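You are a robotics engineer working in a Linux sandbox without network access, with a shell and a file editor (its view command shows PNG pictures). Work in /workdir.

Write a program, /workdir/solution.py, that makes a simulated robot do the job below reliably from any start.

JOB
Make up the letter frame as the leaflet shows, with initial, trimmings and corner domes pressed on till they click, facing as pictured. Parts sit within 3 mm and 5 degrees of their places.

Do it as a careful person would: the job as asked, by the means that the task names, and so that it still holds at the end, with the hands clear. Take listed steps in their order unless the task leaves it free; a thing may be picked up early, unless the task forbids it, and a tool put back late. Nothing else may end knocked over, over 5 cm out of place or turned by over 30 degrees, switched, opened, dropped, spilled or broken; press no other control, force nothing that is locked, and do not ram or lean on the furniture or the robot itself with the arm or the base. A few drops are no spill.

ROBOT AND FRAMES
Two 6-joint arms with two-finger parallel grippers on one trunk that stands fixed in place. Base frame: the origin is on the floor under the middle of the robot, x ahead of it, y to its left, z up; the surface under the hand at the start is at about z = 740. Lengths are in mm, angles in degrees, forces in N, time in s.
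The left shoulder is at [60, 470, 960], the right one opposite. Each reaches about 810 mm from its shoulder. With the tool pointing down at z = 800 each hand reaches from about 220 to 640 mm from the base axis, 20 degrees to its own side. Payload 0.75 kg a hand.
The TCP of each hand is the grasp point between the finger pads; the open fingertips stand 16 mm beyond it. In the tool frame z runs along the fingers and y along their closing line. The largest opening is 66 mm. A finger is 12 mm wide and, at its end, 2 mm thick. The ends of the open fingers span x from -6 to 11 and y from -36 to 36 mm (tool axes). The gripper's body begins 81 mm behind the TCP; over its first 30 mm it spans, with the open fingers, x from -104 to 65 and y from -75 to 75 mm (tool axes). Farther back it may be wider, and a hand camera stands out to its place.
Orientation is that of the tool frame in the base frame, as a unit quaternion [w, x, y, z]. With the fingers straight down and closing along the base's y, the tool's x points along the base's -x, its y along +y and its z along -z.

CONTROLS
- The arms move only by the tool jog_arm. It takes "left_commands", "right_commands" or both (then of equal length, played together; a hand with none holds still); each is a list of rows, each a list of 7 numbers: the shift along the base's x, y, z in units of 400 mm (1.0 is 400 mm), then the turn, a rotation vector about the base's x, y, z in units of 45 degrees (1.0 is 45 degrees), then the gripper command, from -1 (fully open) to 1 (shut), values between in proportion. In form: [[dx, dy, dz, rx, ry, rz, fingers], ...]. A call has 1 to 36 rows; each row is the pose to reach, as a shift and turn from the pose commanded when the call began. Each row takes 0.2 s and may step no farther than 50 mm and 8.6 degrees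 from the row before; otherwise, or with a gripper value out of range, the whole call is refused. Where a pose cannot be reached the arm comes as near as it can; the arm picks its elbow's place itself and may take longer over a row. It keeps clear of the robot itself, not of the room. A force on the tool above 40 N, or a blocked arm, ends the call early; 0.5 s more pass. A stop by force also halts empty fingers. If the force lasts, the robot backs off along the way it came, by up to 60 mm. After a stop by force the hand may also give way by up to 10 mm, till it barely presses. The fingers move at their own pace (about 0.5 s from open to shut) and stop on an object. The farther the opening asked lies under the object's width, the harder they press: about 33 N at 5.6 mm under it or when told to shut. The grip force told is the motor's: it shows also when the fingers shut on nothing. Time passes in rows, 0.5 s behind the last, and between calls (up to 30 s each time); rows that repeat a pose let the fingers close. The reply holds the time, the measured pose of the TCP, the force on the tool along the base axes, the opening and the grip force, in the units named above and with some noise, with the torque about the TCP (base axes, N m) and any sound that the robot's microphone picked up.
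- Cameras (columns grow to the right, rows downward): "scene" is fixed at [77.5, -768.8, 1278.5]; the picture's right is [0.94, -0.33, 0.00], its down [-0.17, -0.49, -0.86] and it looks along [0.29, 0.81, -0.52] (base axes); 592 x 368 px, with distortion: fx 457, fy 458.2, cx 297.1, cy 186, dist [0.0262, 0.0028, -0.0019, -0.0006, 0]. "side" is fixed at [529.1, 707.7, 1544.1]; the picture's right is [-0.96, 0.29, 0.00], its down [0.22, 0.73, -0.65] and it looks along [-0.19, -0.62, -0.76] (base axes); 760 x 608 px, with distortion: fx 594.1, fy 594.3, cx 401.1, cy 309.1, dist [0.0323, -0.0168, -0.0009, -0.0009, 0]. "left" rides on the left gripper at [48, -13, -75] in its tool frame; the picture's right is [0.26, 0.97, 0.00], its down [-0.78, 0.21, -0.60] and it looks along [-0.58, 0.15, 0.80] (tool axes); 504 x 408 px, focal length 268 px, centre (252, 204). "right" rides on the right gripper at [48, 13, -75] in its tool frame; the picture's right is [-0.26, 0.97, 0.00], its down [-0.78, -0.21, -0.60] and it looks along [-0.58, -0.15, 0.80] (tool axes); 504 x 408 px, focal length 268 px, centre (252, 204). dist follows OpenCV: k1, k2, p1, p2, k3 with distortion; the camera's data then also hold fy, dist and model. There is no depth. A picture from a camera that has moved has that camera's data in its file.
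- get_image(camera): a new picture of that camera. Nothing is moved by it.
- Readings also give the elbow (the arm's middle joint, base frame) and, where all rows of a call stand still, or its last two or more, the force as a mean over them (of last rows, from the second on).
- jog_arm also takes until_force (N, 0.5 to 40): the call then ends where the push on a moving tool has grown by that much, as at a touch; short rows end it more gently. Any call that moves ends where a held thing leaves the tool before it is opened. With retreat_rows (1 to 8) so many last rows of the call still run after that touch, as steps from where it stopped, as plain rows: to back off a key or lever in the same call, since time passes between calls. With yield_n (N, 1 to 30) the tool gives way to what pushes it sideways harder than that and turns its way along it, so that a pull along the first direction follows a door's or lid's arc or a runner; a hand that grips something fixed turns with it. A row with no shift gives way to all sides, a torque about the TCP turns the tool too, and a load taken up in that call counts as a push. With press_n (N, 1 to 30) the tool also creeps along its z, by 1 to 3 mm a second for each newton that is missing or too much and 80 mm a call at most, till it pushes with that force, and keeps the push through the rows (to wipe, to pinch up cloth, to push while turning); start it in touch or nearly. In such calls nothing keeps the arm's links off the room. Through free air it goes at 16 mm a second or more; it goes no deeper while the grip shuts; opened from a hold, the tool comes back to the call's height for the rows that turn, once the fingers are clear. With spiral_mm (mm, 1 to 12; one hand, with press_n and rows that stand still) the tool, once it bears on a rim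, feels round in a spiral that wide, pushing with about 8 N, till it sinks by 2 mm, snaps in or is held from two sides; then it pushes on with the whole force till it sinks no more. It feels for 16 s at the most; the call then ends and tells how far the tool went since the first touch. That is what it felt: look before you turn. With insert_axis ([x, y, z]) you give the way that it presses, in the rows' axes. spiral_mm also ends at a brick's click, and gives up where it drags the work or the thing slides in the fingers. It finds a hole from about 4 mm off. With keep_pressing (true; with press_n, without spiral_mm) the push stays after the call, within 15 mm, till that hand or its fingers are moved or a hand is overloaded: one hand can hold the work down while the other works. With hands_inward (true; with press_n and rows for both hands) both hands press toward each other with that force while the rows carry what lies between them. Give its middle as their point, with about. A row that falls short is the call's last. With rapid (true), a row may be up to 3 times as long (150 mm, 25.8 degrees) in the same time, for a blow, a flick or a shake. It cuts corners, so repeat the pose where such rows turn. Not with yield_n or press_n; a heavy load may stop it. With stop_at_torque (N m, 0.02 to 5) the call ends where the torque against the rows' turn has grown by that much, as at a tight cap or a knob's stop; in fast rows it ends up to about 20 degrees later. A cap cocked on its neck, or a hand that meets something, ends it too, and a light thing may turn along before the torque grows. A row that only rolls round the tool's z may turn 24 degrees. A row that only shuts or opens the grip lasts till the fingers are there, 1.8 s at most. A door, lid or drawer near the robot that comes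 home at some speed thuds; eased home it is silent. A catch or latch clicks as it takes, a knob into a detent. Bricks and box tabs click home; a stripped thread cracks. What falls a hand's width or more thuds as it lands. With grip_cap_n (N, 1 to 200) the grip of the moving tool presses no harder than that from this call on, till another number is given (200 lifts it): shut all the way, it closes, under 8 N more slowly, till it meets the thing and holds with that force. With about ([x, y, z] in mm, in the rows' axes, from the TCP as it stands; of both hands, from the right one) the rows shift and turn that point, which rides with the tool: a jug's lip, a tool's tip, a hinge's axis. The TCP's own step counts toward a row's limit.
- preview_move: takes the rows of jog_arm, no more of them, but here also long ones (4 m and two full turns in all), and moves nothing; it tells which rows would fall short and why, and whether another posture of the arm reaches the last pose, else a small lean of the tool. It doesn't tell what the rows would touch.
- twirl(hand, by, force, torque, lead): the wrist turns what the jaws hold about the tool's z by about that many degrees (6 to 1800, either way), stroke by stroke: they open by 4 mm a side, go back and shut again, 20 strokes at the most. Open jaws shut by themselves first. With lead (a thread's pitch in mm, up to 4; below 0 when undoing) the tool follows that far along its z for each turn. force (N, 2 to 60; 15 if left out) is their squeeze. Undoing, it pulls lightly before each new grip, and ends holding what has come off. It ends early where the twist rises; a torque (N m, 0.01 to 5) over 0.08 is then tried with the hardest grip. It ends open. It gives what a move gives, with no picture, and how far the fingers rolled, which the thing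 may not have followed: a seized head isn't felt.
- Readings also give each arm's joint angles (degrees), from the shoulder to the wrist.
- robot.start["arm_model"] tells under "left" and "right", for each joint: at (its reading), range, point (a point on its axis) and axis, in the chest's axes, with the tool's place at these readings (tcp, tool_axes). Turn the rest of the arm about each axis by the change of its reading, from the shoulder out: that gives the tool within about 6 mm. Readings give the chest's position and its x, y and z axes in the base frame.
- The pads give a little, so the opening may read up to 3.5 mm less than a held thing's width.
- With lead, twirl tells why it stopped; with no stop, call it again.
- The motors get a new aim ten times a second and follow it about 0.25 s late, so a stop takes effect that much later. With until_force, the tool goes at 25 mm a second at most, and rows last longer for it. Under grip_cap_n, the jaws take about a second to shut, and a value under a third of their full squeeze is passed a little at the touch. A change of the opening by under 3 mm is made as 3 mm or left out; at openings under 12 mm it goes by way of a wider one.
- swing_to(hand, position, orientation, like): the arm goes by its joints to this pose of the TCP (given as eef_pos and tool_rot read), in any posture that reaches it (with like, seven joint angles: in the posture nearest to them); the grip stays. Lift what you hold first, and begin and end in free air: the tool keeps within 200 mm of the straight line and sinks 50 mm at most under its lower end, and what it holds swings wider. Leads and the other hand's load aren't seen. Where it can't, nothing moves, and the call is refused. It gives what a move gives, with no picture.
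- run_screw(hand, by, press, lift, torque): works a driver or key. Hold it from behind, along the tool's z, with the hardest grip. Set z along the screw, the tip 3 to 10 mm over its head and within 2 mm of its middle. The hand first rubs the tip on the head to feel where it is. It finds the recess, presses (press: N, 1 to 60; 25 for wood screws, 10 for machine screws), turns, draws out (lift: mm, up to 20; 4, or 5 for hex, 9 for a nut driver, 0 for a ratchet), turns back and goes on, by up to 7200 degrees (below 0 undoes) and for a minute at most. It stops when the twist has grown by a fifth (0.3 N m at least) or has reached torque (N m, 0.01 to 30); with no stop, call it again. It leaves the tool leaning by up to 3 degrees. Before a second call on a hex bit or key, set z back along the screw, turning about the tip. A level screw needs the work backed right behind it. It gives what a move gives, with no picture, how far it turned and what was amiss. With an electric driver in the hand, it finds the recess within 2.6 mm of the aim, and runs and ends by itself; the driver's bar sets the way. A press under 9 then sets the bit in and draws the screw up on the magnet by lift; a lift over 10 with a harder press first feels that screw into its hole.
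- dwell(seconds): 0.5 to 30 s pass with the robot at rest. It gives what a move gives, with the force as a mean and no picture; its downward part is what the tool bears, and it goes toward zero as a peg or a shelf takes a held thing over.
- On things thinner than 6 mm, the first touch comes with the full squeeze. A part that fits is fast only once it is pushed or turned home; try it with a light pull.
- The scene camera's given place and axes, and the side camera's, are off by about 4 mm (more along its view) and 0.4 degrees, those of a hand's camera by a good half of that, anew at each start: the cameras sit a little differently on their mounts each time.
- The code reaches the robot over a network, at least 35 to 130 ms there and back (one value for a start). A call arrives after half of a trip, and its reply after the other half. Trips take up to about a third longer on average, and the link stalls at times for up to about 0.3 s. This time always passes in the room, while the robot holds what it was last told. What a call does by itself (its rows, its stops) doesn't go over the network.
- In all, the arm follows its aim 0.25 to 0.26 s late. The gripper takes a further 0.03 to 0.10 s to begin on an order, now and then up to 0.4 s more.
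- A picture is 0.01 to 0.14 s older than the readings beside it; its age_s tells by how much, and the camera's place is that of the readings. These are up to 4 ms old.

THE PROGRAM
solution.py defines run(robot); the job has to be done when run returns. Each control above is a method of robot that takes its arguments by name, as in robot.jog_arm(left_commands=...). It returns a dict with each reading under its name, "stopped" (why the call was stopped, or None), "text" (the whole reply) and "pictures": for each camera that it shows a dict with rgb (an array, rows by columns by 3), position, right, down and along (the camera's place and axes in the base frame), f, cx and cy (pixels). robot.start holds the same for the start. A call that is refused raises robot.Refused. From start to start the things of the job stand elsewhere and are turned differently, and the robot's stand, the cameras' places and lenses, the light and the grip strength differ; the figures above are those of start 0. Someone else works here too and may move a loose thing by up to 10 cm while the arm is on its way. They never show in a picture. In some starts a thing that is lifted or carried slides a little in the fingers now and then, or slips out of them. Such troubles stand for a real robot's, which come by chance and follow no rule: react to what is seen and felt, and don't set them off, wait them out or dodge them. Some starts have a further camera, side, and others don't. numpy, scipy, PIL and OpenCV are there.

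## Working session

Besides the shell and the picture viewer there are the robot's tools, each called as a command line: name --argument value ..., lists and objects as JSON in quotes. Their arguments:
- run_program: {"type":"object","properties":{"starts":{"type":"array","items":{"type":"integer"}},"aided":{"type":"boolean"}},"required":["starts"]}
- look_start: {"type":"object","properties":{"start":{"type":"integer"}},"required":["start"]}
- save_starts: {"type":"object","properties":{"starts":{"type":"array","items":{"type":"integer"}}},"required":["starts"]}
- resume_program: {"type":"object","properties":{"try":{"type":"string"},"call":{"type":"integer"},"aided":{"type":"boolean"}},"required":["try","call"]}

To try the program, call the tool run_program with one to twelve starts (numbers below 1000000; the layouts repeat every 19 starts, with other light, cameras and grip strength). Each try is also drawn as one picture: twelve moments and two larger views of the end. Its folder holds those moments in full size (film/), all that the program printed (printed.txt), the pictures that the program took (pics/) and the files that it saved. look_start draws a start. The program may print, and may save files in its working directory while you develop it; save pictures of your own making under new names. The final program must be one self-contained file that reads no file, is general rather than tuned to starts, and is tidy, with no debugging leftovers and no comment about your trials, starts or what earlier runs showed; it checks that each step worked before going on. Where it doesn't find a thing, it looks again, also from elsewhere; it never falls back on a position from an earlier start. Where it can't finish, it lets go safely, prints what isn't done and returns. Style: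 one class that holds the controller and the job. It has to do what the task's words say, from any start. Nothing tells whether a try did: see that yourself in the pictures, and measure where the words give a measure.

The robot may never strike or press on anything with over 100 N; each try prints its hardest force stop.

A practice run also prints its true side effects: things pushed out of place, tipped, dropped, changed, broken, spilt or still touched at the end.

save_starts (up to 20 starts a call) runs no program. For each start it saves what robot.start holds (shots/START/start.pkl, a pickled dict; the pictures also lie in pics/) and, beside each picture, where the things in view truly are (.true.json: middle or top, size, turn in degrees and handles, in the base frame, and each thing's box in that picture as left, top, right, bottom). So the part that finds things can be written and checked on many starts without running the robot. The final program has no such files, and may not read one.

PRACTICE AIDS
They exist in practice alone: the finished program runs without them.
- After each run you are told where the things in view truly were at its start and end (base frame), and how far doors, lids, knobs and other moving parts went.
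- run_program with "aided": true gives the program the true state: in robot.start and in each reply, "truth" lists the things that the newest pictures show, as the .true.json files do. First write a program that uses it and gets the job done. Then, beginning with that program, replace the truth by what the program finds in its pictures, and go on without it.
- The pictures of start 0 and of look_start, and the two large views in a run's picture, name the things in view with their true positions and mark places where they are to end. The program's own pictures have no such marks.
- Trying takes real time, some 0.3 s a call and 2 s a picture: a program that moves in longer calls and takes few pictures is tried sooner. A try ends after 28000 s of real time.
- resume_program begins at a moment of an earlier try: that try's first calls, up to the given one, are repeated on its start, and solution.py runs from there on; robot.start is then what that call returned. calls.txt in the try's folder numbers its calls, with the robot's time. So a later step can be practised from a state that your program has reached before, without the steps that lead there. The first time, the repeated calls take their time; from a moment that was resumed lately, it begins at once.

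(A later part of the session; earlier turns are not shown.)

```bash
cd /workdir/src; sed -n 246,388p e_job.py
```

```text
        for spot in spots + sorted(grid, key=lambda spot: np.hypot(spot[0] - 60, abs(spot[1]) + 470)):
            if len(taken) < 6 and all(norm(spot - other) > 28 for other in taken):
                poses = flat(*spot, yaws)
                under = sample(relief[1], moved(poses, level_loop(footprint, 0))[..., 1::-1] - MAP_CORNER[::-1])
                free = under.max(1) < spot[2] + .5
                if spot[2] == RISER_TOP:
                    free &= abs(wrapped(yaws - yaw_of(self.riser), 180)) < 25
                if free.any():
                    taken.append(spot)
                    yield from (pose @ way for pose, way in product(poses[free], ways_to_rest(part)))

    def endings(self, kind, place, early):
        """Ways on to the pegs: upright or leaning, and guided all the way or let go early."""
        for yaw, lean in product(range(0, 360, kind.period or 30), kind.leans):
            if early or lean == 0 or (abs(lean) <= 12 and not kind.clicks):
                leaning = turn(2, -yaw) @ kind.hinge @ turn(0, lean) @ inverse(kind.hinge) @ turn(2, yaw)
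                yield Record(place=place @ turn(2, yaw), lean=leaning, early=early, toll=(lean / 5) ** 2 + 3 * (lean != 0) + 8 * early,
                             height=kind.peg - 4 if early else 1.5 + abs(lean) / 5)

    def plan(self, part, place):
        """The next move: to the part's place if one grip serves for both ends, or else to a resting place."""
        relief, grips = self.relief(part), self.grips_for(part)
        taking, endings = self.costs_at(grips, part.pose, relief, 14), []
        for early in (False, True):
            if not any((ending.costs + grips.costs).min() < 12 for ending in endings):
                for ending in self.endings(part.kind, place, early):
                    pose = self.board @ ending.place @ shift(z=ending.height) @ ending.lean
                    ending.costs = self.costs_at(grips, pose, relief, 6) + ending.toll + 40 * grips.rough
                    endings.append(ending)
        setting = np.min([ending.costs for ending in endings], 0)
        ending = min(endings, key=lambda ending: (taking + ending.costs + grips.costs).min())
        best = self.best_move(grips, taking + ending.costs + 1000 * part.askew)
        best.ending, toll = ending, 4 + 4 * part.regrips
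        rests = [(rest, self.costs_at(grips, rest, relief, 14) + slope_of(rest) / 8)
                 for rest in self.resting_places(part, relief) if best.cost > toll + 1]
        if part.askew and rests:
            setting = np.min([there for rest, there in rests if slope_of(rest) < 60], 0)
        for rest, there in rests:
            move = self.best_move(grips, taking + there)
            move.rest = rest
            if not part.askew or slope_of(rest) > 60:
                move.cost += toll + self.best_move(grips, there + setting).cost
            best = min(best, move, key=lambda move: move.cost)
        return best

    # ------------------------------------------------------------ handling

    def pick_up(self, part, move):
        """Finds a part from just above it, feels its support and grips it; tells whether it is held."""
        hand, kind, opening = move.hand, part.kind, min(move.width + 14, FULL_OPENING)
        self.travel(hand, shift(z=33) @ part.pose @ move.grip, opening)
        view = self.look(hand)
        if part.askew:
            pose, score = best_fit([view], kind.shape, NEARBY @ part.pose, [3, 3, .01, .01, .01, .01], shift(*part.pose[:3, 3]))
            self.trace('above', hand, score, (pose - part.pose)[:2, 3])
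            pose = pose if score > .45 else part.pose
            self.lower_onto(hand, pose @ move.grip, PINCH)
            return self.grip(part, move, pose)
        pose, score = locate(view, kind, part.pose, 3)
        self.trace('above', hand, score, (pose - part.pose)[:2, 3], wrapped(yaw_of(pose) - yaw_of(part.pose)))
        if score < .35 or norm((pose - part.pose)[:2, 3]) > 8:
            return False
        rise = self.feel_level(hand, pose @ move.grip, self.level_at(*pose[:2, 3]), opening)
        self.trace('rise', rise)
        if abs(rise) > 5.5:
            self.rise(hand, 35)
            return False
        return self.grip(part, move, locate(view, kind, shift(z=rise) @ pose, 2)[0])

    def grip(self, part, move, pose):
        """Shuts the fingers on a part, follows how that moves it, and lifts it; tells whether it is held."""
        hand, kind, opening = move.hand, part.kind, self.opening[move.hand]
        self.glide(hand, pose @ move.grip, 4)
        self.settle(hand, PINCH, spot_of(pose @ move.grip, PINCH), .6)
        view = self.look(hand)
        if kind.size < 60 and not part.askew:
            seen, score = locate(view, kind, pose, 1)
            self.trace('between', score, (seen - pose)[:2, 3], rotation_between(pose, seen)[2])
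            if score > .5 and (norm((seen - pose)[:2, 3]) > 1.5 or norm(rotation_between(pose, seen)) > 1.5):
                pose = seen
        edges, between = traced(view, self.look(hand), kind.shape, pose), inverse(self.tool(hand)) @ pose
        self.set_fingers(hand, 0, grip_cap_n=kind.squeeze)
        view = self.look(hand)
        tool, width = self.tool(hand), self.now[f'{hand}_gripper_width']
        centred = tool @ shift(y=-(between @ move.grip)[1, 3]) @ between
        gripped, score = follow(view, edges, centred, [1.05, .7, .7, .01, .01, kind.swivel], pinch_frame(tool))
        self.trace('shut', width, score, (inverse(pinch_frame(tool)) @ (gripped - centred))[:3, 3], wrapped(yaw_of(gripped) - yaw_of(pose)))
        if not (width > .6 * move.width if part.askew else abs(width - move.width) < 3 and score > .36):
            self.let_go(hand, opening)
            return False
        in_tool = inverse(tool) @ (gripped if score > .36 else centred)
        self.held = Record(hand=hand, part=part, pose=in_tool, first_pose=in_tool, width=width,
                           edges=traced(view, self.look(hand), kind.shape, tool @ in_tool))
        self.rise(hand, 12 + 10 * part.askew, 4)
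        return True

    def feel_level(self, hand, tool, level, opening):
        """Touches the support with the open fingertips; gives how much higher it is than was thought."""
        tips = np.vstack([finger_points(opening, side)[:6] for side in (1, -1)])
        lowest = moved(tool, tips)[:, 2]
        tip = tips[lowest < lowest.min() + .3].mean(0)
        self.lower_onto(hand, shift(z=level - lowest.min()) @ tool, tip)
        return self.bear_down(hand, tip, [(4, np.inf)], level - 7) + TOUCH_GIVE - level

    def set_lightly(self, pose):
        """Lowers the held part till it bears; gives how much higher than this pose that is."""
        hand, point = self.held.hand, self.held.pose[:3, 3]
        self.lower_onto(hand, self.tool_for(shift(z=1) @ pose), point)
        return self.bear_down(hand, point, [(3.5, np.inf)], pose[2, 3] - 6) + TOUCH_GIVE - pose[2, 3]

    def check_hold(self, view):
        """Follows the held part's sliding in the fingers; tells whether its pose is still well known."""
        held, kind, tool = self.held, self.held.part.kind, self.tool(self.held.hand)
        frame, first = pinch_frame(tool), tool @ held.first_pose
        pose, score = follow(view, held.edges, first, [.3, .05, 1.5, .1, 3, kind.swivel], frame)
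        _, tipped, turned = frame[:3, :3].T @ rotation_between(first, pose)
        self.trace('hover', score, (inverse(frame) @ (pose - first))[[0, 2], 3], tipped, turned, self.now[f'{held.hand}_gripper_width'])
        if not self.still_holding():
            raise InterruptedError(f'the {kind.name} slipped out of the fingers')
        if score > .3:
            held.pose = inverse(tool) @ pose
        return score > .3 and abs(tipped) < 10 and abs(turned) < 3 and norm((pose - first)[:3, 3]) < 4

    def still_holding(self):
        return self.held is not None and self.now[f'{self.held.hand}_gripper_width'] > .5 * self.held.width

    def let_go(self, hand, opening):
        self.held = None
        self.play(hand, [self.aim[hand]] * 4, opening)
        if abs(self.tool(hand)[2, 1]) > .3:    # one finger lies under the part
            self.glide(hand, self.tool(hand) @ shift(z=-25), 3)
        self.rise(hand, 35, 7)

    def put_down(self, pose):
        hand, part = self.held.hand, self.held.part
        self.travel(hand, shift(z=30) @ pose @ inverse(self.held.pose))
        sure = self.check_hold(self.look(hand))
        rise = self.set_lightly(pose)
        self.trace('down', rise)
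        part.pose, part.suspect = pose, part.askew or not sure or abs(rise) > 3.5
        part.regrips, part.askew = part.regrips + (not part.askew), False
        self.let_go(hand, self.held.width + 10)
```

```bash
cd /workdir/src; cat d_motion.py
```

```text
class FrameMaker:
    """Drives both arms, keeps track of the parts and does the job."""

    TRIES = 12    # picks for one step

    def __init__(self, robot):
        self.robot = robot
        self.now = robot.start
        self.errors = {hand: np.zeros(30) for hand in HANDS}
        self.aim = {hand: self.readings(hand) for hand in HANDS}
        self.drag = {hand: np.zeros(6) for hand in HANDS}
        self.opening = {hand: FULL_OPENING for hand in HANDS}
        self.green = {hand: None for hand in HANDS}
        self.open_view = {}
        self.active = None
        self.board = flat(500, 0, BOARD_TOP, -90)
        self.tray = self.riser = None
        self.right_limit = -np.inf
        self.sightings = []
        self.fingertips = {}
        self.parts = [Record(kind=KINDS[name], pose=None, done=False, suspect=name == 'card', askew=False,
                             regrips=0, bad_grips=[]) for name, *_ in STEPS]
        self.doubts = []
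        self.surveys = 0
        self.held = None
        self.clicked = False

    # ------------------------------------------------------------ moving the arms

    def readings(self, hand):
        """The joint angles, sharpened with the reading of the tool's pose."""
        joints = np.array(self.now[f'{hand}_joint angles'])[[0, 1, 3, 4, 5, 6]] * JOINT_SIGNS[hand]
        read = shift(*self.now[f'{hand}_eef_pos'])
        read[:3, :3] = Rotation.from_quat(np.roll(self.now[f'{hand}_tool_rot'], -1)).as_matrix()
        pose, rates = forward(hand, joints), jacobian(hand, joints)
        rows = np.vstack([np.radians(rates[:3]) / .07, rates[3:] / .08, np.eye(6) / .05])
        gaps = np.r_[(read - pose)[:3, 3] / .07, rotation_between(pose, read) / .08, np.zeros(6)]
        return joints + np.linalg.lstsq(rows, gaps, rcond=None)[0]

    def tool(self, hand, joints=None):
        """Where the tool truly is now, or would be at these readings."""
        joints = self.readings(hand) if joints is None else joints
        return forward(hand, joints + joint_error(hand, joints, self.errors[hand]))

    def joints_for(self, hand, pose):
        """The readings at which the tool truly has this pose."""
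        joints, errors = backward(hand, pose), self.errors[hand]
        return joints - joint_error(hand, joints - joint_error(hand, joints, errors), errors)

    def note(self, reply):
        self.now = reply
        heard = ' '.join(line for line in reply['text'].splitlines() if line.startswith('heard'))
        self.clicked = 'snap' in heard or 'click' in heard or (self.clicked and 'pop' not in heard)

    def swing(self, hand, joints):
        """Sets the command outright; rows can only move it from where it stands."""
        pose = forward(hand, joints)
        quaternion = np.roll(Rotation.from_matrix(pose[:3, :3]).as_quat(), 1)
        like = np.insert(joints * JOINT_SIGNS[hand], 2, 0)
        self.note(self.robot.swing_to(hand=hand, position=pose[:3, 3].tolist(),
                                      orientation=quaternion.tolist(), like=like.tolist()))
        self.aim[hand] = np.array(joints, float)

    def play(self, hand, path, opening=None, **options):
        """Commands the joints along a path; raises if the robot stops on the way."""
        if opening is not None:
            self.opening[hand] = float(np.clip(opening, 0, FULL_OPENING))
        steps, last = [], self.aim[hand]
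        for joints in np.minimum(path, JOINT_CEILING):
            before, after = forward(hand, last), forward(hand, joints)
            count = int(max(norm((after - before)[:3, 3]) / 40, norm(rotation_between(before, after)) / 7,
                            abs(joints - last).max() / 7)) + 1
            steps.extend(np.linspace(last, joints, count + 1)[1:])
            last = joints
        for first in range(0, len(steps), 36):
            chunk = np.array(steps[first:first + 36])
            origin, poses = forward(hand, self.aim[hand]), forward(hand, chunk)
            rows = np.c_[(poses - origin)[:, :3, 3] / 400, rotation_between(origin, poses) / 45,
                         np.full(len(chunk), 1 - 2 * self.opening[hand] / FULL_OPENING)]
            self.note(self.robot.jog_arm(**{f'{hand}_commands': rows.tolist()}, **options))
            self.aim[hand] = chunk[-1]
            if self.now['stopped']:
                self.aim[hand] = self.readings(hand)
                raise InterruptedError(f"the {hand} arm was stopped: {self.now['stopped']}")

    def set_fingers(self, hand, opening, **options):
        self.play(hand, [self.aim[hand]] * 6, opening, **options)

    def floor_for_travel(self, points):
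        """Least height for a travelling hand: over the table, the robot's stand and the next kit."""
        stand = np.clip(2 * (215 - points[..., 0]), 0, 65)
        neighbour = np.clip(2 * (self.right_limit + 25 - points[..., 1]), 0, 50)
        return self.board[2, 3] + CARRY_HEIGHT + np.maximum(stand, neighbour)

    def past_leaflet(self, points):
        """How far points lie beyond a plane in front of the leaflet, which leans back."""
        return points[..., 0] - self.board[0, 3] - 115 - .47 * (points[..., 2] - self.board[2, 3] + 8)

    def travel(self, hand, pose, opening=None):
        """Goes by the joints to a pose in free air, lifted and drawn back wherever it must be."""
        if self.active not in (None, hand):
            self.park(self.active)
        self.active = hand
        start, end = self.readings(hand), self.joints_for(hand, pose)
        path = np.linspace(start, end, int(abs(end - start).max() / 3.5) + 2)
        points = hand_points(hand, FULL_OPENING)
        if self.held and self.held.hand == hand:
            points = np.vstack([points, moved(self.held.pose, self.held.part.kind.corners)])
        for _ in range(3):
            world = moved(self.tool(hand, path), points)
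            detour = np.c_[-np.maximum(self.past_leaflet(world).max(1), 0), np.zeros(len(path)),
                           np.maximum((self.floor_for_travel(world) - world[..., 2]).max(1), 0)]
            path[:, :3] = arm_joints(hand, joint_frames(hand, path)[4][:, :3, 3] + detour)
        path = np.vstack([path, end, end])
        self.play(hand, path + play_of_joints(hand, path)[0], opening)
        middle, width = play_of_joints(hand, end)
        if (abs(self.readings(hand) - end) > width + 1).any():
            self.swing(hand, end + middle)

    def glide(self, hand, pose, step=15, opening=None):
        """Goes straight to a pose nearby, leading each joint by its friction."""
        start, joints = self.tool(hand), self.readings(hand)
        offset, rotation = (pose - start)[:3, 3], rotation_between(start, pose)
        count = int(max(norm(offset) / step, norm(rotation) / 5)) + 1
        path = []
        for share in np.arange(1, count + 1) / count:
            between = screw(np.r_[0, 0, 0, rotation * share]) @ start
            between[:3, 3] = start[:3, 3] + offset * share
            target = self.joints_for(hand, between)
            self.drag[hand] = np.clip((target - joints) * count / .1, -1, 1)
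            middle, width = play_of_joints(hand, target)
            lead = middle + self.drag[hand] * width
            path += [target + lead] if path else [joints + lead, target + lead]
            joints = target
        self.play(hand, path + path[-1:], opening)

    def rise(self, hand, height, step=8):
        self.glide(hand, shift(z=height) @ self.tool(hand), step)

    def nudge(self, hand, step):
        """Turns joints by a small step, first taking up the friction of those that reverse."""
        drag, width = np.sign(step), play_of_joints(hand, self.aim[hand])[1]
        self.play(hand, [self.aim[hand] + step + (drag - self.drag[hand]) * width] * 2)
        self.drag[hand] = drag

    def settle(self, hand, point, goal, tolerance, headroom=0):
        """Brings a tool point to a goal or, with headroom, on to the shoulder's arc above it."""
        start = self.aim[hand]
        for tries in range(16):
            rates = np.radians(jacobian(hand, self.readings(hand), point)[:3, :3])
            level = rates - np.outer(rates[:, 1], rates[2] / rates[2, 1])
            gap = goal - spot_of(self.tool(hand), point)
            aside = norm(gap - rates[:, 1] * gap[2] / rates[2, 1])
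            slack = 1 + tries / 8
            there = aside < slack * tolerance and (headroom or abs(gap[2]) < slack * .7)
            if there or abs(self.aim[hand] - start).max() > 4:
                break
            step = np.clip(np.linalg.solve(rates, gap), -2, 2)
            step[norm(level * step, axis=0) < .6 * tolerance] = 0
            climb = gap[2] - rates[2, 2] * step[2]
            if headroom:
                climb = climb + headroom + 1.5 if -climb < headroom else 0
            step[1] = climb / rates[2, 1] if abs(climb) > .5 else 0
            self.nudge(hand, np.r_[.85 * step, 0, 0, 0])

    def lower_onto(self, hand, pose, point):
        """Brings the tool down to a pose with one of its points exactly in place; the shoulder goes last."""
        goal = spot_of(pose, point)
        outward = (goal - SHOULDER[hand])[:2]
        self.glide(hand, shift(z=9) @ pose, 8)
        self.glide(hand, shift(*1.5 * outward / norm(outward), 5) @ pose, 4)
        self.settle(hand, point, goal, .4, headroom=2)
        rate = np.radians(jacobian(hand, self.readings(hand), point)[2, 1])
        self.nudge(hand, np.array([0, (goal - spot_of(self.tool(hand), point))[2] / rate, 0, 0, 0, 0]))

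    def lean_out(self, hand, joints, point, shoulder):
        """Joints that keep a tool point in place with less of the shoulder, by tilting the tool; None if there are none."""
        wanted = self.tool(hand, joints)

        def gaps(others):
            pose = self.tool(hand, np.insert(others, 1, shoulder))
            return np.r_[spot_of(pose - wanted, point), .03 * rotation_between(wanted, pose)]

        lowest = np.array([-np.inf, 0, -np.inf, 5, -np.inf])
        fit = least_squares(gaps, np.maximum(np.delete(joints, 1), lowest + 1), bounds=(lowest, np.inf))
        return np.insert(fit.x, 1, shoulder) if norm(fit.fun) < (.15 if self.held else .35) else None

    def bear_down(self, hand, point, forces, floor, pivots=(), depth=0):
        """Pushes a tool point straight down with each force in turn, following what gives way.

        A force is given with the height that the point must have come under before it is used.
        If it sticks after sinking by a depth, the tool sways about each pivot in turn, for a second hole
        to find its peg. Ends at a click or at the floor, eases off, and gives the height that was reached.
        """
        rest, top = self.aim[hand], spot_of(self.tool(hand), point)[2]
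        rates = jacobian(hand, self.readings(hand), point)
        down = np.degrees(np.linalg.solve(rates, [0, 0, -1, 0, 0, 0]))
        lead = (np.clip(down / .02, -1, 1) - self.drag[hand]) * play_of_joints(hand, rest)[1]

        def command(force):
            nonlocal rest
            sunk = max(top - height, 0)
            joints, load = rest + down * sunk + lead * min(sunk / 3, 1), -force * rates[2] / STIFFNESS
            if force > 0 and (joints + load)[1] > JOINT_CEILING[1]:
                leaning = self.lean_out(hand, joints, point, JOINT_CEILING[1] - load[1])
                if leaning is None:
                    return command(force - 1)
                rest, joints = rest + leaning - joints, leaning
            return joints + load

        def push(force):
            nonlocal height
            moving = True
            while moving and not self.clicked and height > floor and self.now[f'{hand}_ft_force'][2] < 35:
                self.play(hand, [command(force)] * 2)
                before, height = height, spot_of(self.tool(hand), point)[2]
                moving = before - height > .6

        height = top
        for force, entry in forces:
            if height < entry:
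                push(force)
        for pivot, angle in product(pivots, (2, -2, 3.5, -3.5)):
            if floor + 2.5 < height < top - depth + .5 and not self.clicked:
                spin = np.linalg.solve(jacobian(hand, self.readings(hand), pivot), [0, 0, 0, 0, 0, 1])
                self.play(hand, command(6) + np.outer(angle * np.sin(np.linspace(0, np.pi, 14)), spin))
                height = spot_of(self.tool(hand), point)[2]
                push(6)
                self.trace('swayed', angle, height - floor)
        self.play(hand, [command(0), command(-4)])
        return height

    def park(self, hand):
        self.travel(hand, shift(290, 400 * SIDE[hand], 900) @ pointing(-10 * SIDE[hand], 0))
        self.active = None

    def look(self, hand):
        """A picture from the hand's camera, taken once the arm has come to rest."""
        for _ in range(8):
            before = self.readings(hand)
            self.note(self.robot.dwell(seconds=.5))
            if abs(self.readings(hand) - before).max() < .15:
                break
        picture = self.robot.get_image(camera=hand)['pictures'][hand]
        mount = camera_mount(hand, self.errors[hand])
        view = make_view(picture, self.tool(hand) @ mount, mount, self.now[f'{hand}_gripper_width'])
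        view.green = self.green[hand]
        return view

    # ------------------------------------------------------------ calibration

    def find_board(self):
        """Finds the board roughly, with a fixed camera or else from above with a hand."""
        found = []
        for camera in self.robot.start['pictures']:
            if camera not in HANDS:
                found.append(board_in(make_view(self.robot.get_image(camera=camera)['pictures'][camera])))
        for hand, x in product(HANDS, (440, 360, 500)):
            if found and min(misfit for misfit, _ in found) < .3:
                break
            self.travel(hand, shift(x, 100 * SIDE[hand], 950) @ pointing(-45 * SIDE[hand], 0))
            found.append(board_in(self.look(hand)))
            self.park(hand)
        misfit, board = min(found, key=lambda pair: pair[0])
        if misfit > 1:
            raise RuntimeError('the board was not found')
        self.board = board

    def calibration_poses(self, hand, view):
        """Poses that show many pegs, each as unlike those before it as can be; the highest first."""
        x, y, z, heading, tilt = np.array(list(product(
            range(-150, 31, 45), range(-60, 151, 42), (55, 100), range(-180, 180, 20), (0, 20, 40)))).T
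        middle = self.board[:3, 3]
        poses = shift(middle[0] + x, middle[1] + y * SIDE[hand], middle[2] + z) @ pointing(heading, tilt)
        joints = backward(hand, poses)
        world = moved(poses, hand_points(hand, FULL_OPENING))
        free = (self.past_leaflet(world).max(1) < -20) & (world[..., 2] > self.floor_for_travel(world)).all(1)
        cameras = Record(**{**vars(view), 'pose': poses @ CAMERA_MOUNT[hand]})
        pegs = moved(self.board, PEGS)
        rays = cameras.pose[:, None, :3, 3] - pegs
        shown = sample(cv2.erode(view.clear, np.ones((15, 15))), project(cameras, pegs)) > 0
        shown = (shown & (rays[..., 2] > .42 * norm(rays, axis=-1))).sum(1)
        usable = free & (strain(joints) < 2) & (shown >= 7)
        poses, joints = poses[usable], joints[usable] * [2, 2, 1, .7, 1, .7]
        chosen = np.argmax((shown + z / 20 - tilt / 10)[usable])
        distance = np.full(len(poses), np.inf)
        while distance[chosen] > 0:
            yield poses[chosen]
            distance = np.minimum(distance, norm(joints - joints[chosen], axis=1))
            chosen = distance.argmax()

    def calibrate(self, hand):
        """Learns an arm's joint errors and its camera's mount from pictures of the pegs."""
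        self.open_view[hand], good, greens, views = self.look(hand), 0, [], []
        for tries, pose in enumerate(self.calibration_poses(hand, self.open_view[hand])):
            if good >= 12 or tries >= 26:
                break
            self.travel(hand, pose)
            view = self.look(hand)
            views.append(view)
            numbers, pixels = match_pegs(view, self.board, 60 if good < 3 else 25)
            if len(set(numbers)) >= (5 if good else 7):
                self.sightings.append(Record(hand=hand, joints=self.readings(hand), numbers=numbers,
                                             pixels=pixels, focal=view.focal, centre=view.centre))
                self.adjust_calibration()
                good = sum(seen.hand == hand for seen in self.sightings)
                felt = project(view, moved(self.board, np.vstack([circle(30, 0), circle(60, 0)])))
                greens.extend(sample(view.image, felt)[sample(view.clear, felt) > 0])
        if good < 6:
            raise RuntimeError(f'the {hand} camera does not make out the pegs')
        self.green[hand] = np.median(greens, 0)
        for _ in range(2):
            self.fingertips[hand] = Record(pixels=fingertips_in(views, camera_mount(hand, self.errors[hand])),
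                                           focal=view.focal, centre=view.centre)
            self.adjust_calibration()

    def adjust_calibration(self):
        """Fits both arms and the board to all sightings; drops one that doesn't agree."""
        x, y, z = self.board[:3, 3]
        start = np.r_[self.errors['left'], self.errors['right'], x, y, z, yaw_of(self.board)]

        def misses(values):
            pegs, result = moved(flat(*values[60:]), PEGS), {}
            for hand, errors in zip(HANDS, values[:60].reshape(2, 30)):
                own = [index for index, seen in enumerate(self.sightings) if seen.hand == hand]
                joints = np.reshape([self.sightings[index].joints for index in own], (-1, 6))
                for index, pose in zip(own, camera_pose(hand, joints, errors)):
                    seen = self.sightings[index]
                    result[index] = project(Record(pose=pose, **vars(seen)), pegs[seen.numbers]) - seen.pixels
            return [result[index].ravel() for index in sorted(result)]

        def residuals(values, softness):
            miss = np.concatenate(misses(values)) / .35
            errors = dict(zip(HANDS, values[:60].reshape(2, 30)))
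            tips = [project(Record(pose=camera_mount(hand, errors[hand]), **vars(seen)), OPEN_TIPS) - seen.pixels
                    for hand, seen in self.fingertips.items()]
            return np.r_[miss / (1 + softness * miss ** 2) ** .25, np.ravel(tips) / .25,
                         values[:60] / np.tile(ERROR_SPREAD, 2), (values[62] - BOARD_TOP) / .3]

        values = least_squares(residuals, start, args=(0,), max_nfev=6).x
        values = least_squares(residuals, values, args=(.25,), max_nfev=12).x
        misfits = [np.percentile(abs(miss), 70) for miss in misses(values)]
        if max(misfits) > 2.5:
            del self.sightings[int(np.argmax(misfits))]
            values = least_squares(residuals, start, args=(.25,)).x if self.sightings else start
        self.errors = dict(zip(HANDS, values[:60].reshape(2, 30)))
        self.board = flat(*values[60:])

    def prepare(self):
        for hand in HANDS:
            pose = shift(290, 400 * SIDE[hand], 940) @ pointing(-10 * SIDE[hand], 0)
            self.swing(hand, backward(hand, pose))
        self.find_board()
        for hand in HANDS:
            self.calibrate(hand)
```

```bash
cd /workdir/src; cat b_kit.py; cat z_run.py
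```

```text
# ---------------------------------------------------------------- the kit
# Board axes: u to the right and v away from the robot, from the middle of its top face.
# A part's axes are those of the board once it faces as pictured, from the middle of its underside.

def circle(radius, z, u=0., v=0., count=24):
    angles = np.arange(count) * 2 * np.pi / count
    return np.c_[u + radius * np.cos(angles), v + radius * np.sin(angles), z + 0 * angles]


def lathe(*profile, u=0., v=0.):
    return np.vstack([circle(radius, z, u, v) for radius, z in profile])


def ball(radius, z, v=0.):
    return lathe(*[(radius * np.cos(a), z + radius * np.sin(a)) for a in np.radians(range(-60, 90, 20))], v=v)


def level_loop(corners, z):
    return np.c_[np.array(corners, float), np.full(len(corners), z)]


def prism(corners, low, high):
    return np.vstack([level_loop(corners, low), level_loop(corners, high)])


def oblong(left, right, half_width):
    return [(left, -half_width), (right, -half_width), (right, half_width), (left, half_width)]


def shape_of(solids, sheets=(), marks=(), tops=(), dotted=False):
    """Convex solids and thin sheets make up the silhouette; marks (loops) and tops (solids) lie on it."""
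    return Record(solids=list(solids), sheets=list(sheets), marks=list(marks), tops=list(tops), dotted=dotted, edges=None)


def rose_shape(radii, heights, bud):
    rim = circle(np.array(radii), np.array(heights), count=len(radii))
    return shape_of([lathe((7.5, 0), (7.5, 8)), lathe(*bud, u=-.5)], [rim])


def moulding_shape(length, lap):
    """A strip with a hole in each half-lapped end; lap gives the heights of those ends."""
    end = length / 2
    steps = np.linspace(22 - end, end - 22, 5)
    body = [prism(oblong(left, right, 11), 0, 12) for left, right in zip(steps, steps[1:])]
    laps = [prism(oblong(side * end, side * (end - 22), 11), *lap) for side in (1, -1)]
    top = end if lap[1] == 12 else end - 22
    holes = [circle(2.8, lap[1], side * (end - 11)) for side in (1, -1)]
    return shape_of(body + laps, marks=[level_loop(oblong(-top, top, 11), 12)] + holes)


LARGE_ROSE = rose_shape(
    [16.6, 15.8, 15.5, 16.3, 16.4, 16.3, 16.6, 16.6, 15, 12.8, 14.6, 15.2, 15.8, 16.1, 16.3, 16.1, 15.3, 13.8, 13.6, 15,
     16.5, 17.6, 18.4, 19, 18.7, 18, 16.1, 15.4, 15.7, 15.7, 15.5, 15.2, 15.1, 14.3, 14, 16.1, 17.2, 17.9, 17.9, 17.3],
    [13.4, 13.1, 11.8, 10.8, 10.9, 12.5, 14.4, 14.9, 13.9, 12.6, 12.4, 13.3, 13.8, 13.5, 12.9, 12.7, 12.5, 11.9, 11.3, 11.4,
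     11.5, 11.7, 12.5, 13.1, 13, 12.9, 12.4, 11.9, 12.8, 14.2, 15.1, 15.2, 15.2, 14.5, 12.3, 11.1, 12.6, 14.2, 14.4, 13.7],
    [(12, 17.3), (5, 21)])
MEDIUM_ROSE = rose_shape(
    [14.4, 15.7, 16.4, 16.4, 16, 15.6, 14.7, 14.8, 16, 16.2, 15.7, 14.7, 13.9, 13.3, 12.2, 12.9, 14.3, 15.3, 16.2, 17,
     17.1, 16.3, 14.9, 12.8, 13.4, 15.4, 16.9, 17.1, 16.6, 16.3, 16.1, 14.7, 13.9, 15.2, 16, 16.3, 16.4, 16.2, 15.2, 13.9],
    [11.1, 11.7, 12.5, 12.9, 12.9, 13, 12.5, 11.1, 11.1, 11.7, 11.9, 11.9, 11.9, 12.1, 11.8, 10.7, 10.6, 11.5, 12.5, 13.3,
     13.8, 13.8, 13.4, 12.6, 11.6, 11.4, 12.1, 12.9, 13.6, 14, 13.9, 13, 11.7, 11.9, 12.5, 12.6, 12.5, 12.3, 12, 11.6],
    [(9.3, 18), (3, 19.5)])
SMALL_ROSE = rose_shape(
    [12.2, 10.9, 12.4, 13.5, 13.9, 13.7, 13.5, 13.4, 13, 11.9, 10.5, 11.7, 13.2, 14.1, 14.3, 14, 13.4, 12.7, 11.9, 12.2,
     13.2, 13.7, 13.9, 13.8, 13.3, 12.4, 13.6, 14.1, 13.8, 13.9, 14.1, 14, 13.7, 12.3, 11.9, 12.9, 13.2, 13.3, 13.3, 13],
    [12.2, 11.8, 11.3, 11.3, 11.3, 11.6, 12.4, 13, 12.7, 11.7, 10.9, 11.1, 12, 12.9, 13.3, 13.6, 13.6, 13.6, 13.2, 12.4,
     12, 12.2, 12.5, 12.6, 12.4, 12, 11.5, 11.6, 11.6, 11.3, 11.4, 12, 12.4, 11.9, 11, 10.9, 11, 11.2, 11.6, 12],
    [(10, 15.5), (6, 18.5)])
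LEAF = np.array([(2, 5.1, 9.4), (5.6, 12.3, 10.3), (10.2, 15.3, 11.1), (16.7, 16.6, 11.9), (21.9, 17.1, 12.5),
                 (19.5, 10.3, 11.6), (16.5, 5.5, 11.4), (19.9, 4.5, 13.2)])
SPRIG = shape_of([lathe((7.4, 0), (7.4, 9)), ball(5.7, 12.2)],
                 [np.vstack([LEAF, (27.4, 0, 14.7), LEAF[::-1] * [1, -1, 1]])], tops=[ball(5.7, 12.2)])
WING, *PEARLS = [np.c_[loop, 9.8 + .32 * np.array(loop)[:, 0]] for loop in [
    [(3, 5.3), (5.3, 10.1), (9.7, 12.8), (13.7, 14.3), (17.3, 14.2), (19.3, 12.2), (19.3, 9.4), (17.6, 5.8), (13.7, 2.8),
     (8.4, -.4), (11.6, -3.8), (14.1, -7.4), (13.9, -10.6), (11.5, -12.2), (8, -11.4), (4.3, -9), (3.1, -6.1)],
    *[circle(1.1, 0, u, v)[:, :2] for u, v in ((12.4, 11.1), (15.8, 11.6), (16.3, 8), (10.9, -9))]]]
BUTTERFLY = shape_of([lathe((7.3, 0), (7.3, 9)), np.vstack([ball(2.3, 11.1, 12.5), ball(1.5, 11.1, -10.1)])],
                     [WING, WING * [-1, 1, 1]], [loop * [side, 1, 1] for loop in [WING] + PEARLS for side in (1, -1)])
BEAD_TOP = 11.8
BEAD = shape_of([lathe((8.7, 0), (8.8, 10.3), (7.6, BEAD_TOP))])
DOME = shape_of([lathe((8, 0), (8, 8), (7, 10.5), (4.1, 12.2), (1, 13))])
CARD = shape_of([prism(oblong(-29, 29, 42), 0, 4)], marks=[circle(2.4, 4, -15, v) for v in (22, -22)])
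K_ARM = np.array([(-7, 0), (-2.3, 0), (24, 34), (6, 34), (-7, 15.2)])
INITIAL = shape_of([prism(part, 0, 12) for part in (oblong(-23.1, -7, 34), K_ARM, K_ARM * [1, -1])], dotted=True)
LETTER_PRINTS = """
|                     |                     |    .....            |
|    .+++             |                     |    .###+.    .++.   |
|    .##+             |                     |     +##+      ++.   |
|    .##+             |     ......+++.      |     .##+      +.    |
|    .##+             |    ...    .+#++     |      ###.    .+     |
|    .##+             |    ..      +###.    |      +##+    +.     |
|    .##+             |            .###.    |      +##+   .+      |
|    .##+             |            .###.    |      .###.  +.      |
|    .##+     .+..    |            .###.    |      .###. .+       |
|    .##+     .+.     |            .###.    |       +##+ ..       |
|    .##+     ..      |      ......+###.    |       .###++        |
|    .##+    ..       |    .+++.   .###.    |       .+###.        |
|    .##+   ..        |   .##+.    .###.    |        +##+         |
|    .##+  .++        |   +##+     .###.    |        .##.         |
|    .##+..+##.       |  .###+     .###+    |         #+          |
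|    .###+..##+.      |  .###+     .###+    |         +.          |
|    .##+.  .##+      |  .###+     .###+    |        ..           |
|    .+#+    +##.     |   +###.    .###+    |        +.           |
|    .##+    .##+     |   .+##+.....+##+.   |  .    ..            |
|    .##+     +##+    |    ..++..   .....   |  +.  ..             |
|    .+#+.    +##+.   |                     |  .+++.              |
|     ....    .....   |                     |                     |
|                     |                     |                     |"""    # in cells of 0.5 mm
LETTERS = {letter: np.float32([[' .+#'.index(cell) for cell in row.split('|')[column]]
                               for row in LETTER_PRINTS.splitlines()[1:]]) for column, letter in enumerate('kay', 1)}


def kind_of(name, shape, tint, leeway, grips, **traits):
    """A sort of part. A grip is a spot (u, v, height), its width, its headings, its tilts and a toll.

    Rough grips are not steady enough to set it on its pegs; turning grips only turn it there. The tint is its colour against the
    board's green, within a leeway. It looks the same after a turn by its period. It is gripped with
    the fingertips at least so far over its underside (clearance), at one of its rolls and with at
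    most this squeeze, may swivel so far in that grip, and is pressed at one of its crowns. The pegs
    that take it stand so high; it may go on to them leaning about the x axis of its hinge. Holes
    are given where there are two.
    """
    corners = np.vstack(shape.solids + shape.sheets)
    usual = dict(period=360, clearance=2., squeeze=22, swivel=3, clicks=True, peg=7, letter=None, leans=[0],
                 hinge=np.eye(4), crowns=[(0, 0, corners[:, 2].max())], size=2 * norm(corners[:, :2], axis=1).max(),
                 rough_grips=[], turning_grips=[], rolls=[0], holes=[])
    return Record(name=name, shape=shape, corners=corners, tint=np.array(tint), leeway=np.array(leeway),
                  grips=grips, **{**usual, **traits})


ALL_ROUND, TILTS = range(0, 360, 10), range(-25, 66, 5)


def round_kind(name, shape, width, tint, leeway, widest_at=0, **traits):
    return kind_of(name, shape, tint, leeway, [((0, 0, widest_at), width, ALL_ROUND, TILTS, 0)], **traits)


def stem_grips(headings):
    """Grips on the sprig's stem from behind its leaves."""
    return [(spot_of(turn(2, heading), (-4.5 - abs(heading) / 20, 0, 0)), 14, [heading], tilts, toll + (heading / 8) ** 2)
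            for heading in headings for tilts, toll in ((range(10, 41, 5), 0), ((0, 45, 50), 6))]


def moulding_kind(name, length, lap):
    grips = [((share * length, 0, 0), 21.5, (0, 180), TILTS, 0) for share in (-.38, -.3, -.2, -.1, 0, .1, .2, .3, .38)]
    return kind_of(name, moulding_shape(length, lap), (.115, .57, .03), (.035, .045, .4), grips,
                   period=180, squeeze=30, clicks=False, peg=19 - lap[0], leans=range(-28, 29, 4),
                   hinge=shift(z=lap[0]), crowns=[(side * (length / 2 - 30), 0, 12) for side in (1, -1)],
                   holes=[(side * (length / 2 - 11), 0, lap[0]) for side in (1, -1)])


KINDS = {kind.name: kind for kind in [
    kind_of('card', CARD, (.615, -.335, -.15), (.08, .15, .35),
            [((0, v, 0), 57.5, (90, 270), TILTS, 0) for v in range(-30, 31, 15)], clearance=-1., squeeze=12, clicks=False,
            peg=11, leans=range(0, 13, 4), hinge=flat(-15, 0, 0, -90), crowns=[(-15, 10, 4), (-15, -10, 4)],
            rolls=range(-8, 9, 4), holes=[(-15, 22, 0), (-15, -22, 0)]),
    kind_of('initial', INITIAL, (.53, .215, -.54), (.12, .1, .35),
            [((-10.5, 0, 0), 25.5, (90, 270), TILTS, 0), ((-8.5, 22.6, 0), 38, (53, 233), TILTS, 3),
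             ((-8.5, -22.6, 0), 38, (127, 307), TILTS, 3)], squeeze=30, crowns=[(-15, 0, 12)],
            holes=[(-15, 22, 0), (-15, -22, 0)]),
    moulding_kind('long moulding', 230, (0, 6)),
    moulding_kind('short moulding', 180, (6, 12)),
    kind_of('butterfly', BUTTERFLY, (.71, -.39, -.5), (.1, .25, .35),
            [((0, 1.5, 13.5), 25.5, (0, 180), range(-15, 31, 5), 0), ((0, 1.5, 13.5), 25.5, (0, 180), (35, 40), 4),
             ((2.7, 1, 15), 40.5, (128, 308), TILTS, 2), ((-2.7, 1, 15), 40.5, (52, 232), TILTS, 2)],
            rough_grips=[((0, 10.8, 16), 39, (90, 270), TILTS, 3)], crowns=[(0, 0, 13)]),
    kind_of('leaf sprig', SPRIG, (-.075, -.105, -.31), (.05, .08, .3), stem_grips([0]),
            rough_grips=stem_grips([-20, -15, -10, -5, 5, 10, 15, 20]), clearance=1., squeeze=26,
            leans=range(-12, 13, 4), turning_grips=[(spot_of(turn(2, leaf), (26.5, 0, 12.5)), 6.5, [leaf + 180], TILTS, 0)
                                                    for leaf in (0, 38, -38)]),
    round_kind('small rose', SMALL_ROSE, 21.5, (-.28, .445, -.67), (.15, .08, .5), widest_at=11),
    round_kind('medium rose', MEDIUM_ROSE, 23.5, (.6, .575, -.6), (.17, .08, .5), widest_at=11),
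    round_kind('large rose', LARGE_ROSE, 27, (.28, .24, -.25), (.07, .12, .4), widest_at=11),
    round_kind('blue bead', BEAD, 17, (-.085, .735, -.08), (.08, .08, .35), squeeze=30, swivel=.01, letter='y'),
    round_kind('white bead', BEAD, 17, (.2, .475, .22), (.06, .08, .25), squeeze=30, swivel=.01, letter='a'),
    round_kind('yellow bead', BEAD, 17, (.33, -.05, .04), (.09, .3, .2), squeeze=30, swivel=.01, letter='k'),
    round_kind('corner dome', DOME, 15, (.45, -.25, -.62), (.1, .25, .4), squeeze=30, swivel=.01, period=0,
               leans=(0, 5, 10))]}

# The leaflet's steps: each part's place (u, v, height, turn) on the board.
STEPS = [('card', 0, 18, 0, 0), ('initial', 0, 18, 4, 0),
         ('yellow bead', -30, -47, 0, 0), ('white bead', 0, -47, 0, 0), ('blue bead', 30, -47, 0, 0),
         ('large rose', 67, 43, 0, 0), ('small rose', 50, 8, 0, 0), ('medium rose', 74, -19, 0, 0),
         ('small rose', -52, -4, 0, 0), ('large rose', -67, -43, 0, 0),
         ('butterfly', -62, 40, 0, 0), ('leaf sprig', 59, -50, 0, 0),
         ('long moulding', 0, 79, 0, 0), ('long moulding', 0, -79, 0, 0),
         ('short moulding', -104, 0, 0, 90), ('short moulding', 104, 0, 0, 90),
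         *[('corner dome', u, v, 12, 0) for v in (79, -79) for u in (-104, 104)]]
TABLE_TOP, TRAY_FLOOR, BOARD_TOP, RISER_TOP = 740., 744., 748., 750.
BOARD_SIZE = (230, 180)
PEGS = np.array([(u, v, 4) for _, u, v, _, _ in STEPS[2:12]] + [(-15, 40, 5.9), (-15, -4, 5.9)])    # their middles
PINS = [(u, v) for _, u, v, _, _ in STEPS[-4:]]
TRAY = kind_of('tray', shape_of([prism(oblong(-115, 115, 125), 0, 0)]), (.245, .585, -.76), (.05, .06, .35), [],
               period=180)
TRAY_RIM = shape_of([prism(oblong(-126, 126, 136), 0, 9)])
RISER = shape_of([prism(oblong(-20, 20, 32), -10, -2)])
TABLE = shape_of([prism([(-425, -245), (600, -245), (600, 240), (-425, 240)], -48, -8)])
BOARD = shape_of([prism(oblong(-115, 115, 90), -8, 0)])
HOLDERS = shape_of([prism(np.sign(pin) * np.array(oblong(88, 134, 23)) + [0, 1.08 * pin[1]], -8, -1) for pin in PINS])
PIN_IN_HOLE = shape_of([lathe((3.2, 0), (3.2, .05)), lathe((2.5, 0), (2.5, 6), (1.5, 7))])
BACKGROUNDS = np.array([(0, 0, 0), (.165, .505, -.15), TRAY.tint])    # tints of board, table and tray
CARRY_HEIGHT = 44    # over the board; clears everything that lies on the table
MAP_CORNER, MAP_SIZE = np.array([150., -700.]), np.array([640, 1400])


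def peg_shape(u, v, height, radius=2.):
    return shape_of([lathe((radius, 0), (radius, height - radius), (.3 * radius, height), u=u, v=v)])


def joined(shapes, poses):
    return shape_of(*[[moved(pose, piece) for shape, pose in zip(shapes, poses) for piece in getattr(shape, sort)]
                      for sort in ('solids', 'sheets', 'marks', 'tops')])


NEARBY = shift([0, 1.5, -1.5, 0, 0], [0, 0, 0, 1.5, -1.5])    # where a fit is started from
PRESS_OFFSETS = [(0, 0), (1.7, 0), (-1.7, 0), (.5, 1.7), (.5, -1.7)]    # along and across the hand's heading


def likeliest_entry(misses):
    """The offset at which to try a peg next, given where the part bore on it and whether it began to sink there."""
    offsets = np.array(list(product(np.arange(-5, 5.1, .5), repeat=2)))
    odds = (1 + (norm(offsets, axis=1) / 2.8) ** 2) ** -3
    for spot, caught in misses:
        distance = norm(offsets - spot, axis=1)
        near = np.exp(-(distance / 2.1) ** 4)
        odds *= (1 - .8 * np.exp(-(distance / 1.2) ** 4)) * (.15 + (near if caught else 1 - near))
    return offsets[np.argmax(np.exp(-norm(offsets[:, None] - offsets, axis=-1) ** 2) @ odds)]


def footing(part):
    """For a large part that stands on an edge, axes on that edge with x the way it has to fall; else None."""
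    if part.kind.size < 60 or not 60 < slope_of(part.pose) < 120:
        return None
    down = turn(2, lowest_side(part.pose))
    return down @ shift((part.kind.corners @ down[:3, 0]).max()) @ turn(1, 90) @ turn(0, 180)


def ways_to_rest(part):
    """How a part may be put down: level or, to right it, so that it falls flat or lies on a side for a new grip."""
    foot = footing(part)
    if foot is not None:
        return [foot @ turn(1, -48) @ inverse(foot)]
    if part.kind.size > 60 or slope_of(part.pose) < 45:
        return [np.eye(4)]
    down = lowest_side(part.pose)
    down += min((wrapped(heading - down, 180) for grip in part.kind.grips for heading in grip[2]), key=abs)
    sides = down + np.array([0, 0, 0, 90, 180, 270])
    ways = turn(2, sides) @ turn(1, [0, 20, 90, 90, 90, 90]) @ turn(2, -sides)
    return shift(z=-moved(ways, part.kind.corners)[..., 2].min(1)) @ ways


def face_grips(kind, foot):
    """Grips on the top and the underside of a part that stands on an edge."""
    spots = moved(inverse(foot), np.array([*kind.crowns, np.mean(kind.crowns, 0)]) * [1, 1, .5])
    x, y, z, heading, tilt = np.array([(*spot, *angles) for spot, *angles in product(spots, (90, 270), TILTS)]).T
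    return Record(poses=foot @ flat(x, y, np.maximum(z, 16), heading) @ pointing(0, tilt), rough=1,
                  widths=np.full(len(x), kind.crowns[0][2]), costs=(tilt / 30) ** 2 + (y / 45) ** 2)


def run(robot):
    FrameMaker(robot).do_job()
```

```bash
cd /workdir; ls runs | tail -8; d=$(ls -d runs/041*); ls $d; cat $d/trace.txt | cut -c1-200 | tail -60; cat src/dev.py
```

```text
036_start300
036_start301
037_start288
038_start296
039_start201
040_start288
041_start296
042_start201
calls.txt
film
film.png
log.pkl
pics
printed.txt
solution.py
trace.txt
105 felt 2.98 0.79 [-1.9 0.1]
107 hover 0.62 [0.0 -0.1] 0.28 0.24 13.60
115 at [0.9 0.2 1.2]
118    push -3.3/3 -5.5/4 -5.6/2 side [0.3 -0.5]
118 set 0.00 0.00 2.74 False
122 unsure 0.53 [2.8 0.8 0.0] 1.94
127 placed 0.63 [0.7 0.2 0.0] 4.17
127 straighten right 0.80 -4.17
145 twisted 0.00
149 unsure 0.32 [1.2 1.4 1.5] 0.21
153 unsure 0.33 [5.7 -1.7 1.5] 0.03
156 unsure 0.32 [0.0 5.2 1.5] -7.62
159 inspect leaf sprig 0.45 0.38 [537.4 -49.8 747.8] -91.30 [-2.1 -7.9]
167 askew 0.66 [537.5 -49.1 752.5] 36.13 0.35
167 upright 0.36
167 truth ()
167 plan right 5.64 tilt 15.00 rest ([389.7 3.2 740.0] 14.60)
171 above right 0.73 [-0.3 0.4]
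189 shut 13.60 0.65 [-0.4 -0.5 0.1] -0.21
195 hover 0.64 [-0.0 0.1] -0.07 -0.00 14.00
202    push -2.2/6 -2.3/7 -2.0/2 side [0.9 1.8]
202 down 1.14
208 inspect leaf sprig 0.47 0.80 [391.2 6.8 740.0] 14.45 [1.4 3.7]
216 askew 0.72 [391.5 6.8 740.9] 0.20 0.90
216 upright 0.72
216 inspect leaf sprig 0.51 0.79 [391.3 6.9 740.0] 14.51 [0.1 0.1]
216 inspect leaf sprig 0.43 0.35 [396.1 -4.8 740.0] 8.70 [5.0 -11.6]
216 truth ()
216 plan left 20.97 tilt 40.00 rest (lean 12.00 True)
220 above left 0.61 [2.9 1.5] -0.33
228    push -0.0/9 0.0/5 side [0.0 -0.1]
228 rise 2.25
238 between 0.76 [-0.1 0.0] -0.58
243 shut 13.60 0.69 [0.2 -0.5 0.0] 0.40
250 hover 0.67 [-0.0 -0.1] 0.14 0.35 13.60
257    push -0.2/8 0.7/2 side [-0.2 -0.0]
258 felt 2.18 0.75 [-2.0 0.2]
260 hover 0.65 [-0.0 0.1] 0.34 0.16 13.60
266 at [-0.2 -0.1 0.5]
270    push -1.9/3 -2.5/6 -4.8/6 -4.7/3 side [0.5 -0.8]
270 set 0.00 0.00 2.79 False
275 unsure 0.51 [2.3 1.1 0.0] 1.92
280 placed 0.68 [-0.0 0.1 0.0] 4.45
280 straighten right 0.80 -4.45
291 twisted 0.00
295 placed 0.75 [-0.3 0.9 1.5] -8.69
295 straighten right 0.79 8.69
305 twisted 0.30
309 unsure 0.44 [-0.0 0.3 1.5] -10.04
313 placed 0.68 [-0.1 0.3 1.5] 6.93
313 straighten right 0.81 -6.93
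322 twisted 0.00
326 placed 0.75 [0.0 0.9 1.5] -6.26
326 straighten right 0.79 6.26
336 twisted 0.00
340 placed 0.75 [-0.2 0.9 1.5] 4.15
   >> 352 heard: snap
353    push -1.0/8 -1.8/7 -1.5/2 side [0.5 0.6]
353 pressed right 0.96 0.68 [0.7 0.2] (0 0) -1.52 True
357 placed 0.66 [0.0 0.2 1.5] 4.24


# ---- development wrapper
import pickle, time, traceback
np.set_printoptions(precision=2,suppress=True,linewidth=220)
class Tap:
    def __init__(s,robot): s.r=robot; s.start=robot.start; s.Refused=robot.Refused; s.n=0; s.last=None
    def __getattr__(s,k):
        def f(**kw):
            s.n+=1; r=getattr(s.r,k)(**kw); s.last=r
            if k!='get_image':
                for ln in r['text'].split('\n'):
                    if not ln.startswith(('left','right','chest','time_s','stops so')): OUT.append(f'   >> {s.n} {ln[:200]}')
            return r
        return f
OUT=[]
def fmt(v):
    if isinstance(v,(float,np.floating)): return f'{v:.2f}'
    if isinstance(v,(tuple,list)): return '('+' '.join(map(fmt,v))+')'
    if isinstance(v,np.ndarray): return '['+' '.join(f'{x:.1f}' for x in v.ravel())+']'
    return str(v)
class Dev(FrameMaker):
    TRIES=10
    def __init__(s,robot): s.log=[]; s.tag=''; s.truth=None; s.pushes=None; super().__init__(Tap(robot))
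    def trace(s,*v): OUT.append(f'{s.robot.n} '+' '.join(map(fmt,v)))
    def look(s,hand):
        import sys
        v=super().look(hand); r=s.robot.last; s.truth=r.get('truth'); v.n=s.robot.n; f=sys._getframe(1); tag=f.f_code.co_name
        while f.f_code.co_name in ('look_at','close_view','<listcomp>'): f=f.f_back; tag=f.f_code.co_name
        s.log.append(dict(n=s.robot.n,tag=tag,name=s.tag,hand=hand,q=s.readings(hand),now={k:v for k,v in s.now.items() if k.startswith(hand)},err=s.errors[hand].copy(),board=s.board.copy(),w=s.now[hand+'_gripper_width'],truth=s.truth,green=s.green[hand],focal=v.focal,
                          held=s.held and (s.held.part.kind.name,s.held.pose.copy()),parts=[(p.kind.name,None if p.pose is None else p.pose.copy(),p.done) for p in s.parts],tray=s.tray,riser=s.riser))
        return v
    inject=None; fails=0; allowed=2
    def play(s,hand,path,opening=None,**k):
        import sys
        if s.inject is not None and s.held and sys._getframe(2).f_code.co_name=='set_on_pegs' and sys._getframe(1).f_code.co_name=='travel':
            rng,s.inject=s.inject,None; P=(inverse(s.board)@s.tool(hand,path)@s.held.pose)[:,:2,3]; over=np.nonzero((abs(P)<[130,105]).all(1))[0]
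            i=int(rng.choice(over if len(over) else len(path))); i=max(min(i,len(path)-3)-2,0)
            super().play(hand,path[:i+1]); super().play(hand,path[i:i+4],s.held.width+14); super().play(hand,[s.aim[hand]]*2); super().play(hand,[s.aim[hand]]*5,0)
            raise InterruptedError('injected drop')
        try: super().play(hand,path,opening,**k)
        finally:
            if s.pushes is not None: s.pushes.append((*(spot_of(s.tool(hand),s.pp)-s.p0),s.now[hand+'_ft_force'][2]))
    def bear_down(s,hand,point,forces,floor,*more):
        s.pp=point; s.p0=spot_of(s.tool(hand),point); s.pushes=[]
        try: return super().bear_down(hand,point,forces,floor,*more)
        finally: s.trace('   push',' '.join(f'{p[2]:.1f}/{p[3]:.0f}' for p in s.pushes),'side',np.array(s.pushes[-1][:2])); s.pushes=None
    def tell(s,name):
        key=name.split()[-1]; s.trace('truth',[(np.array(x['centre']),x['yaw'],x['tilt']) for x in s.truth or [] if key in x['name'] and abs(x['centre'][1]-s.board[1,3])<160 and abs(x['centre'][0]-s.board[0,3])<140])
    def inspect(s,part):
        sus=part.suspect; r=super().inspect(part)
        if sus or part.askew or not r: s.tell(part.kind.name)
        return r
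    def fit_part(s,name,place):
        s.tag=name; s.trace('=====',name,place[:2,3],'cpu',round(time.process_time()))
        try: super().fit_part(name,place)
        except Exception as e:
            s.trace('FAILED',e); print('FAILED',name,str(e)[:80]); s.fails+=1
            if not isinstance(e,RuntimeError): OUT.append(traceback.format_exc())
            if s.fails>s.allowed: raise
            if s.held: s.recover()
    def share_out(s,chart,sought):
        r=super().share_out(chart,sought); s.trace('survey',r,[(p.kind.name[:7],None if p.pose is None else np.r_[p.pose[:2,3],yaw_of(p.pose)].round()) for p in s.parts if not p.done]); return r
    def closeups(s):
        s.tag='end'
        for u,v in ((0,-47),(-60,10),(60,0)): s.look_at(moved(s.board,circle(30,10,u,v)),150)
        s.look_at(moved(s.board,circle(100,10)),300); s.withdraw()
    def prepare(s):
        super().prepare()
        for h in HANDS:
            M=[project(Record(pose=camera_pose(h,x.joints,s.errors[h]),**vars(x)),moved(s.board,PEGS)[x.numbers])-x.pixels for x in s.sightings if x.hand==h]
            s.trace(h,len(M),'rms',float(np.sqrt((np.vstack(M)**2).mean())),s.errors[h][:12],s.errors[h][24:])
        s.trace('board',s.board[:3,3],yaw_of(s.board))
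    def save(s):
        open('trace.txt','w').write('\n'.join(OUT)+'\n')
        pickle.dump(dict(log=s.log,errors=s.errors,board=s.board,sight=s.sightings,start=s.robot.start.get('truth')),open('log.pkl','wb'))
```

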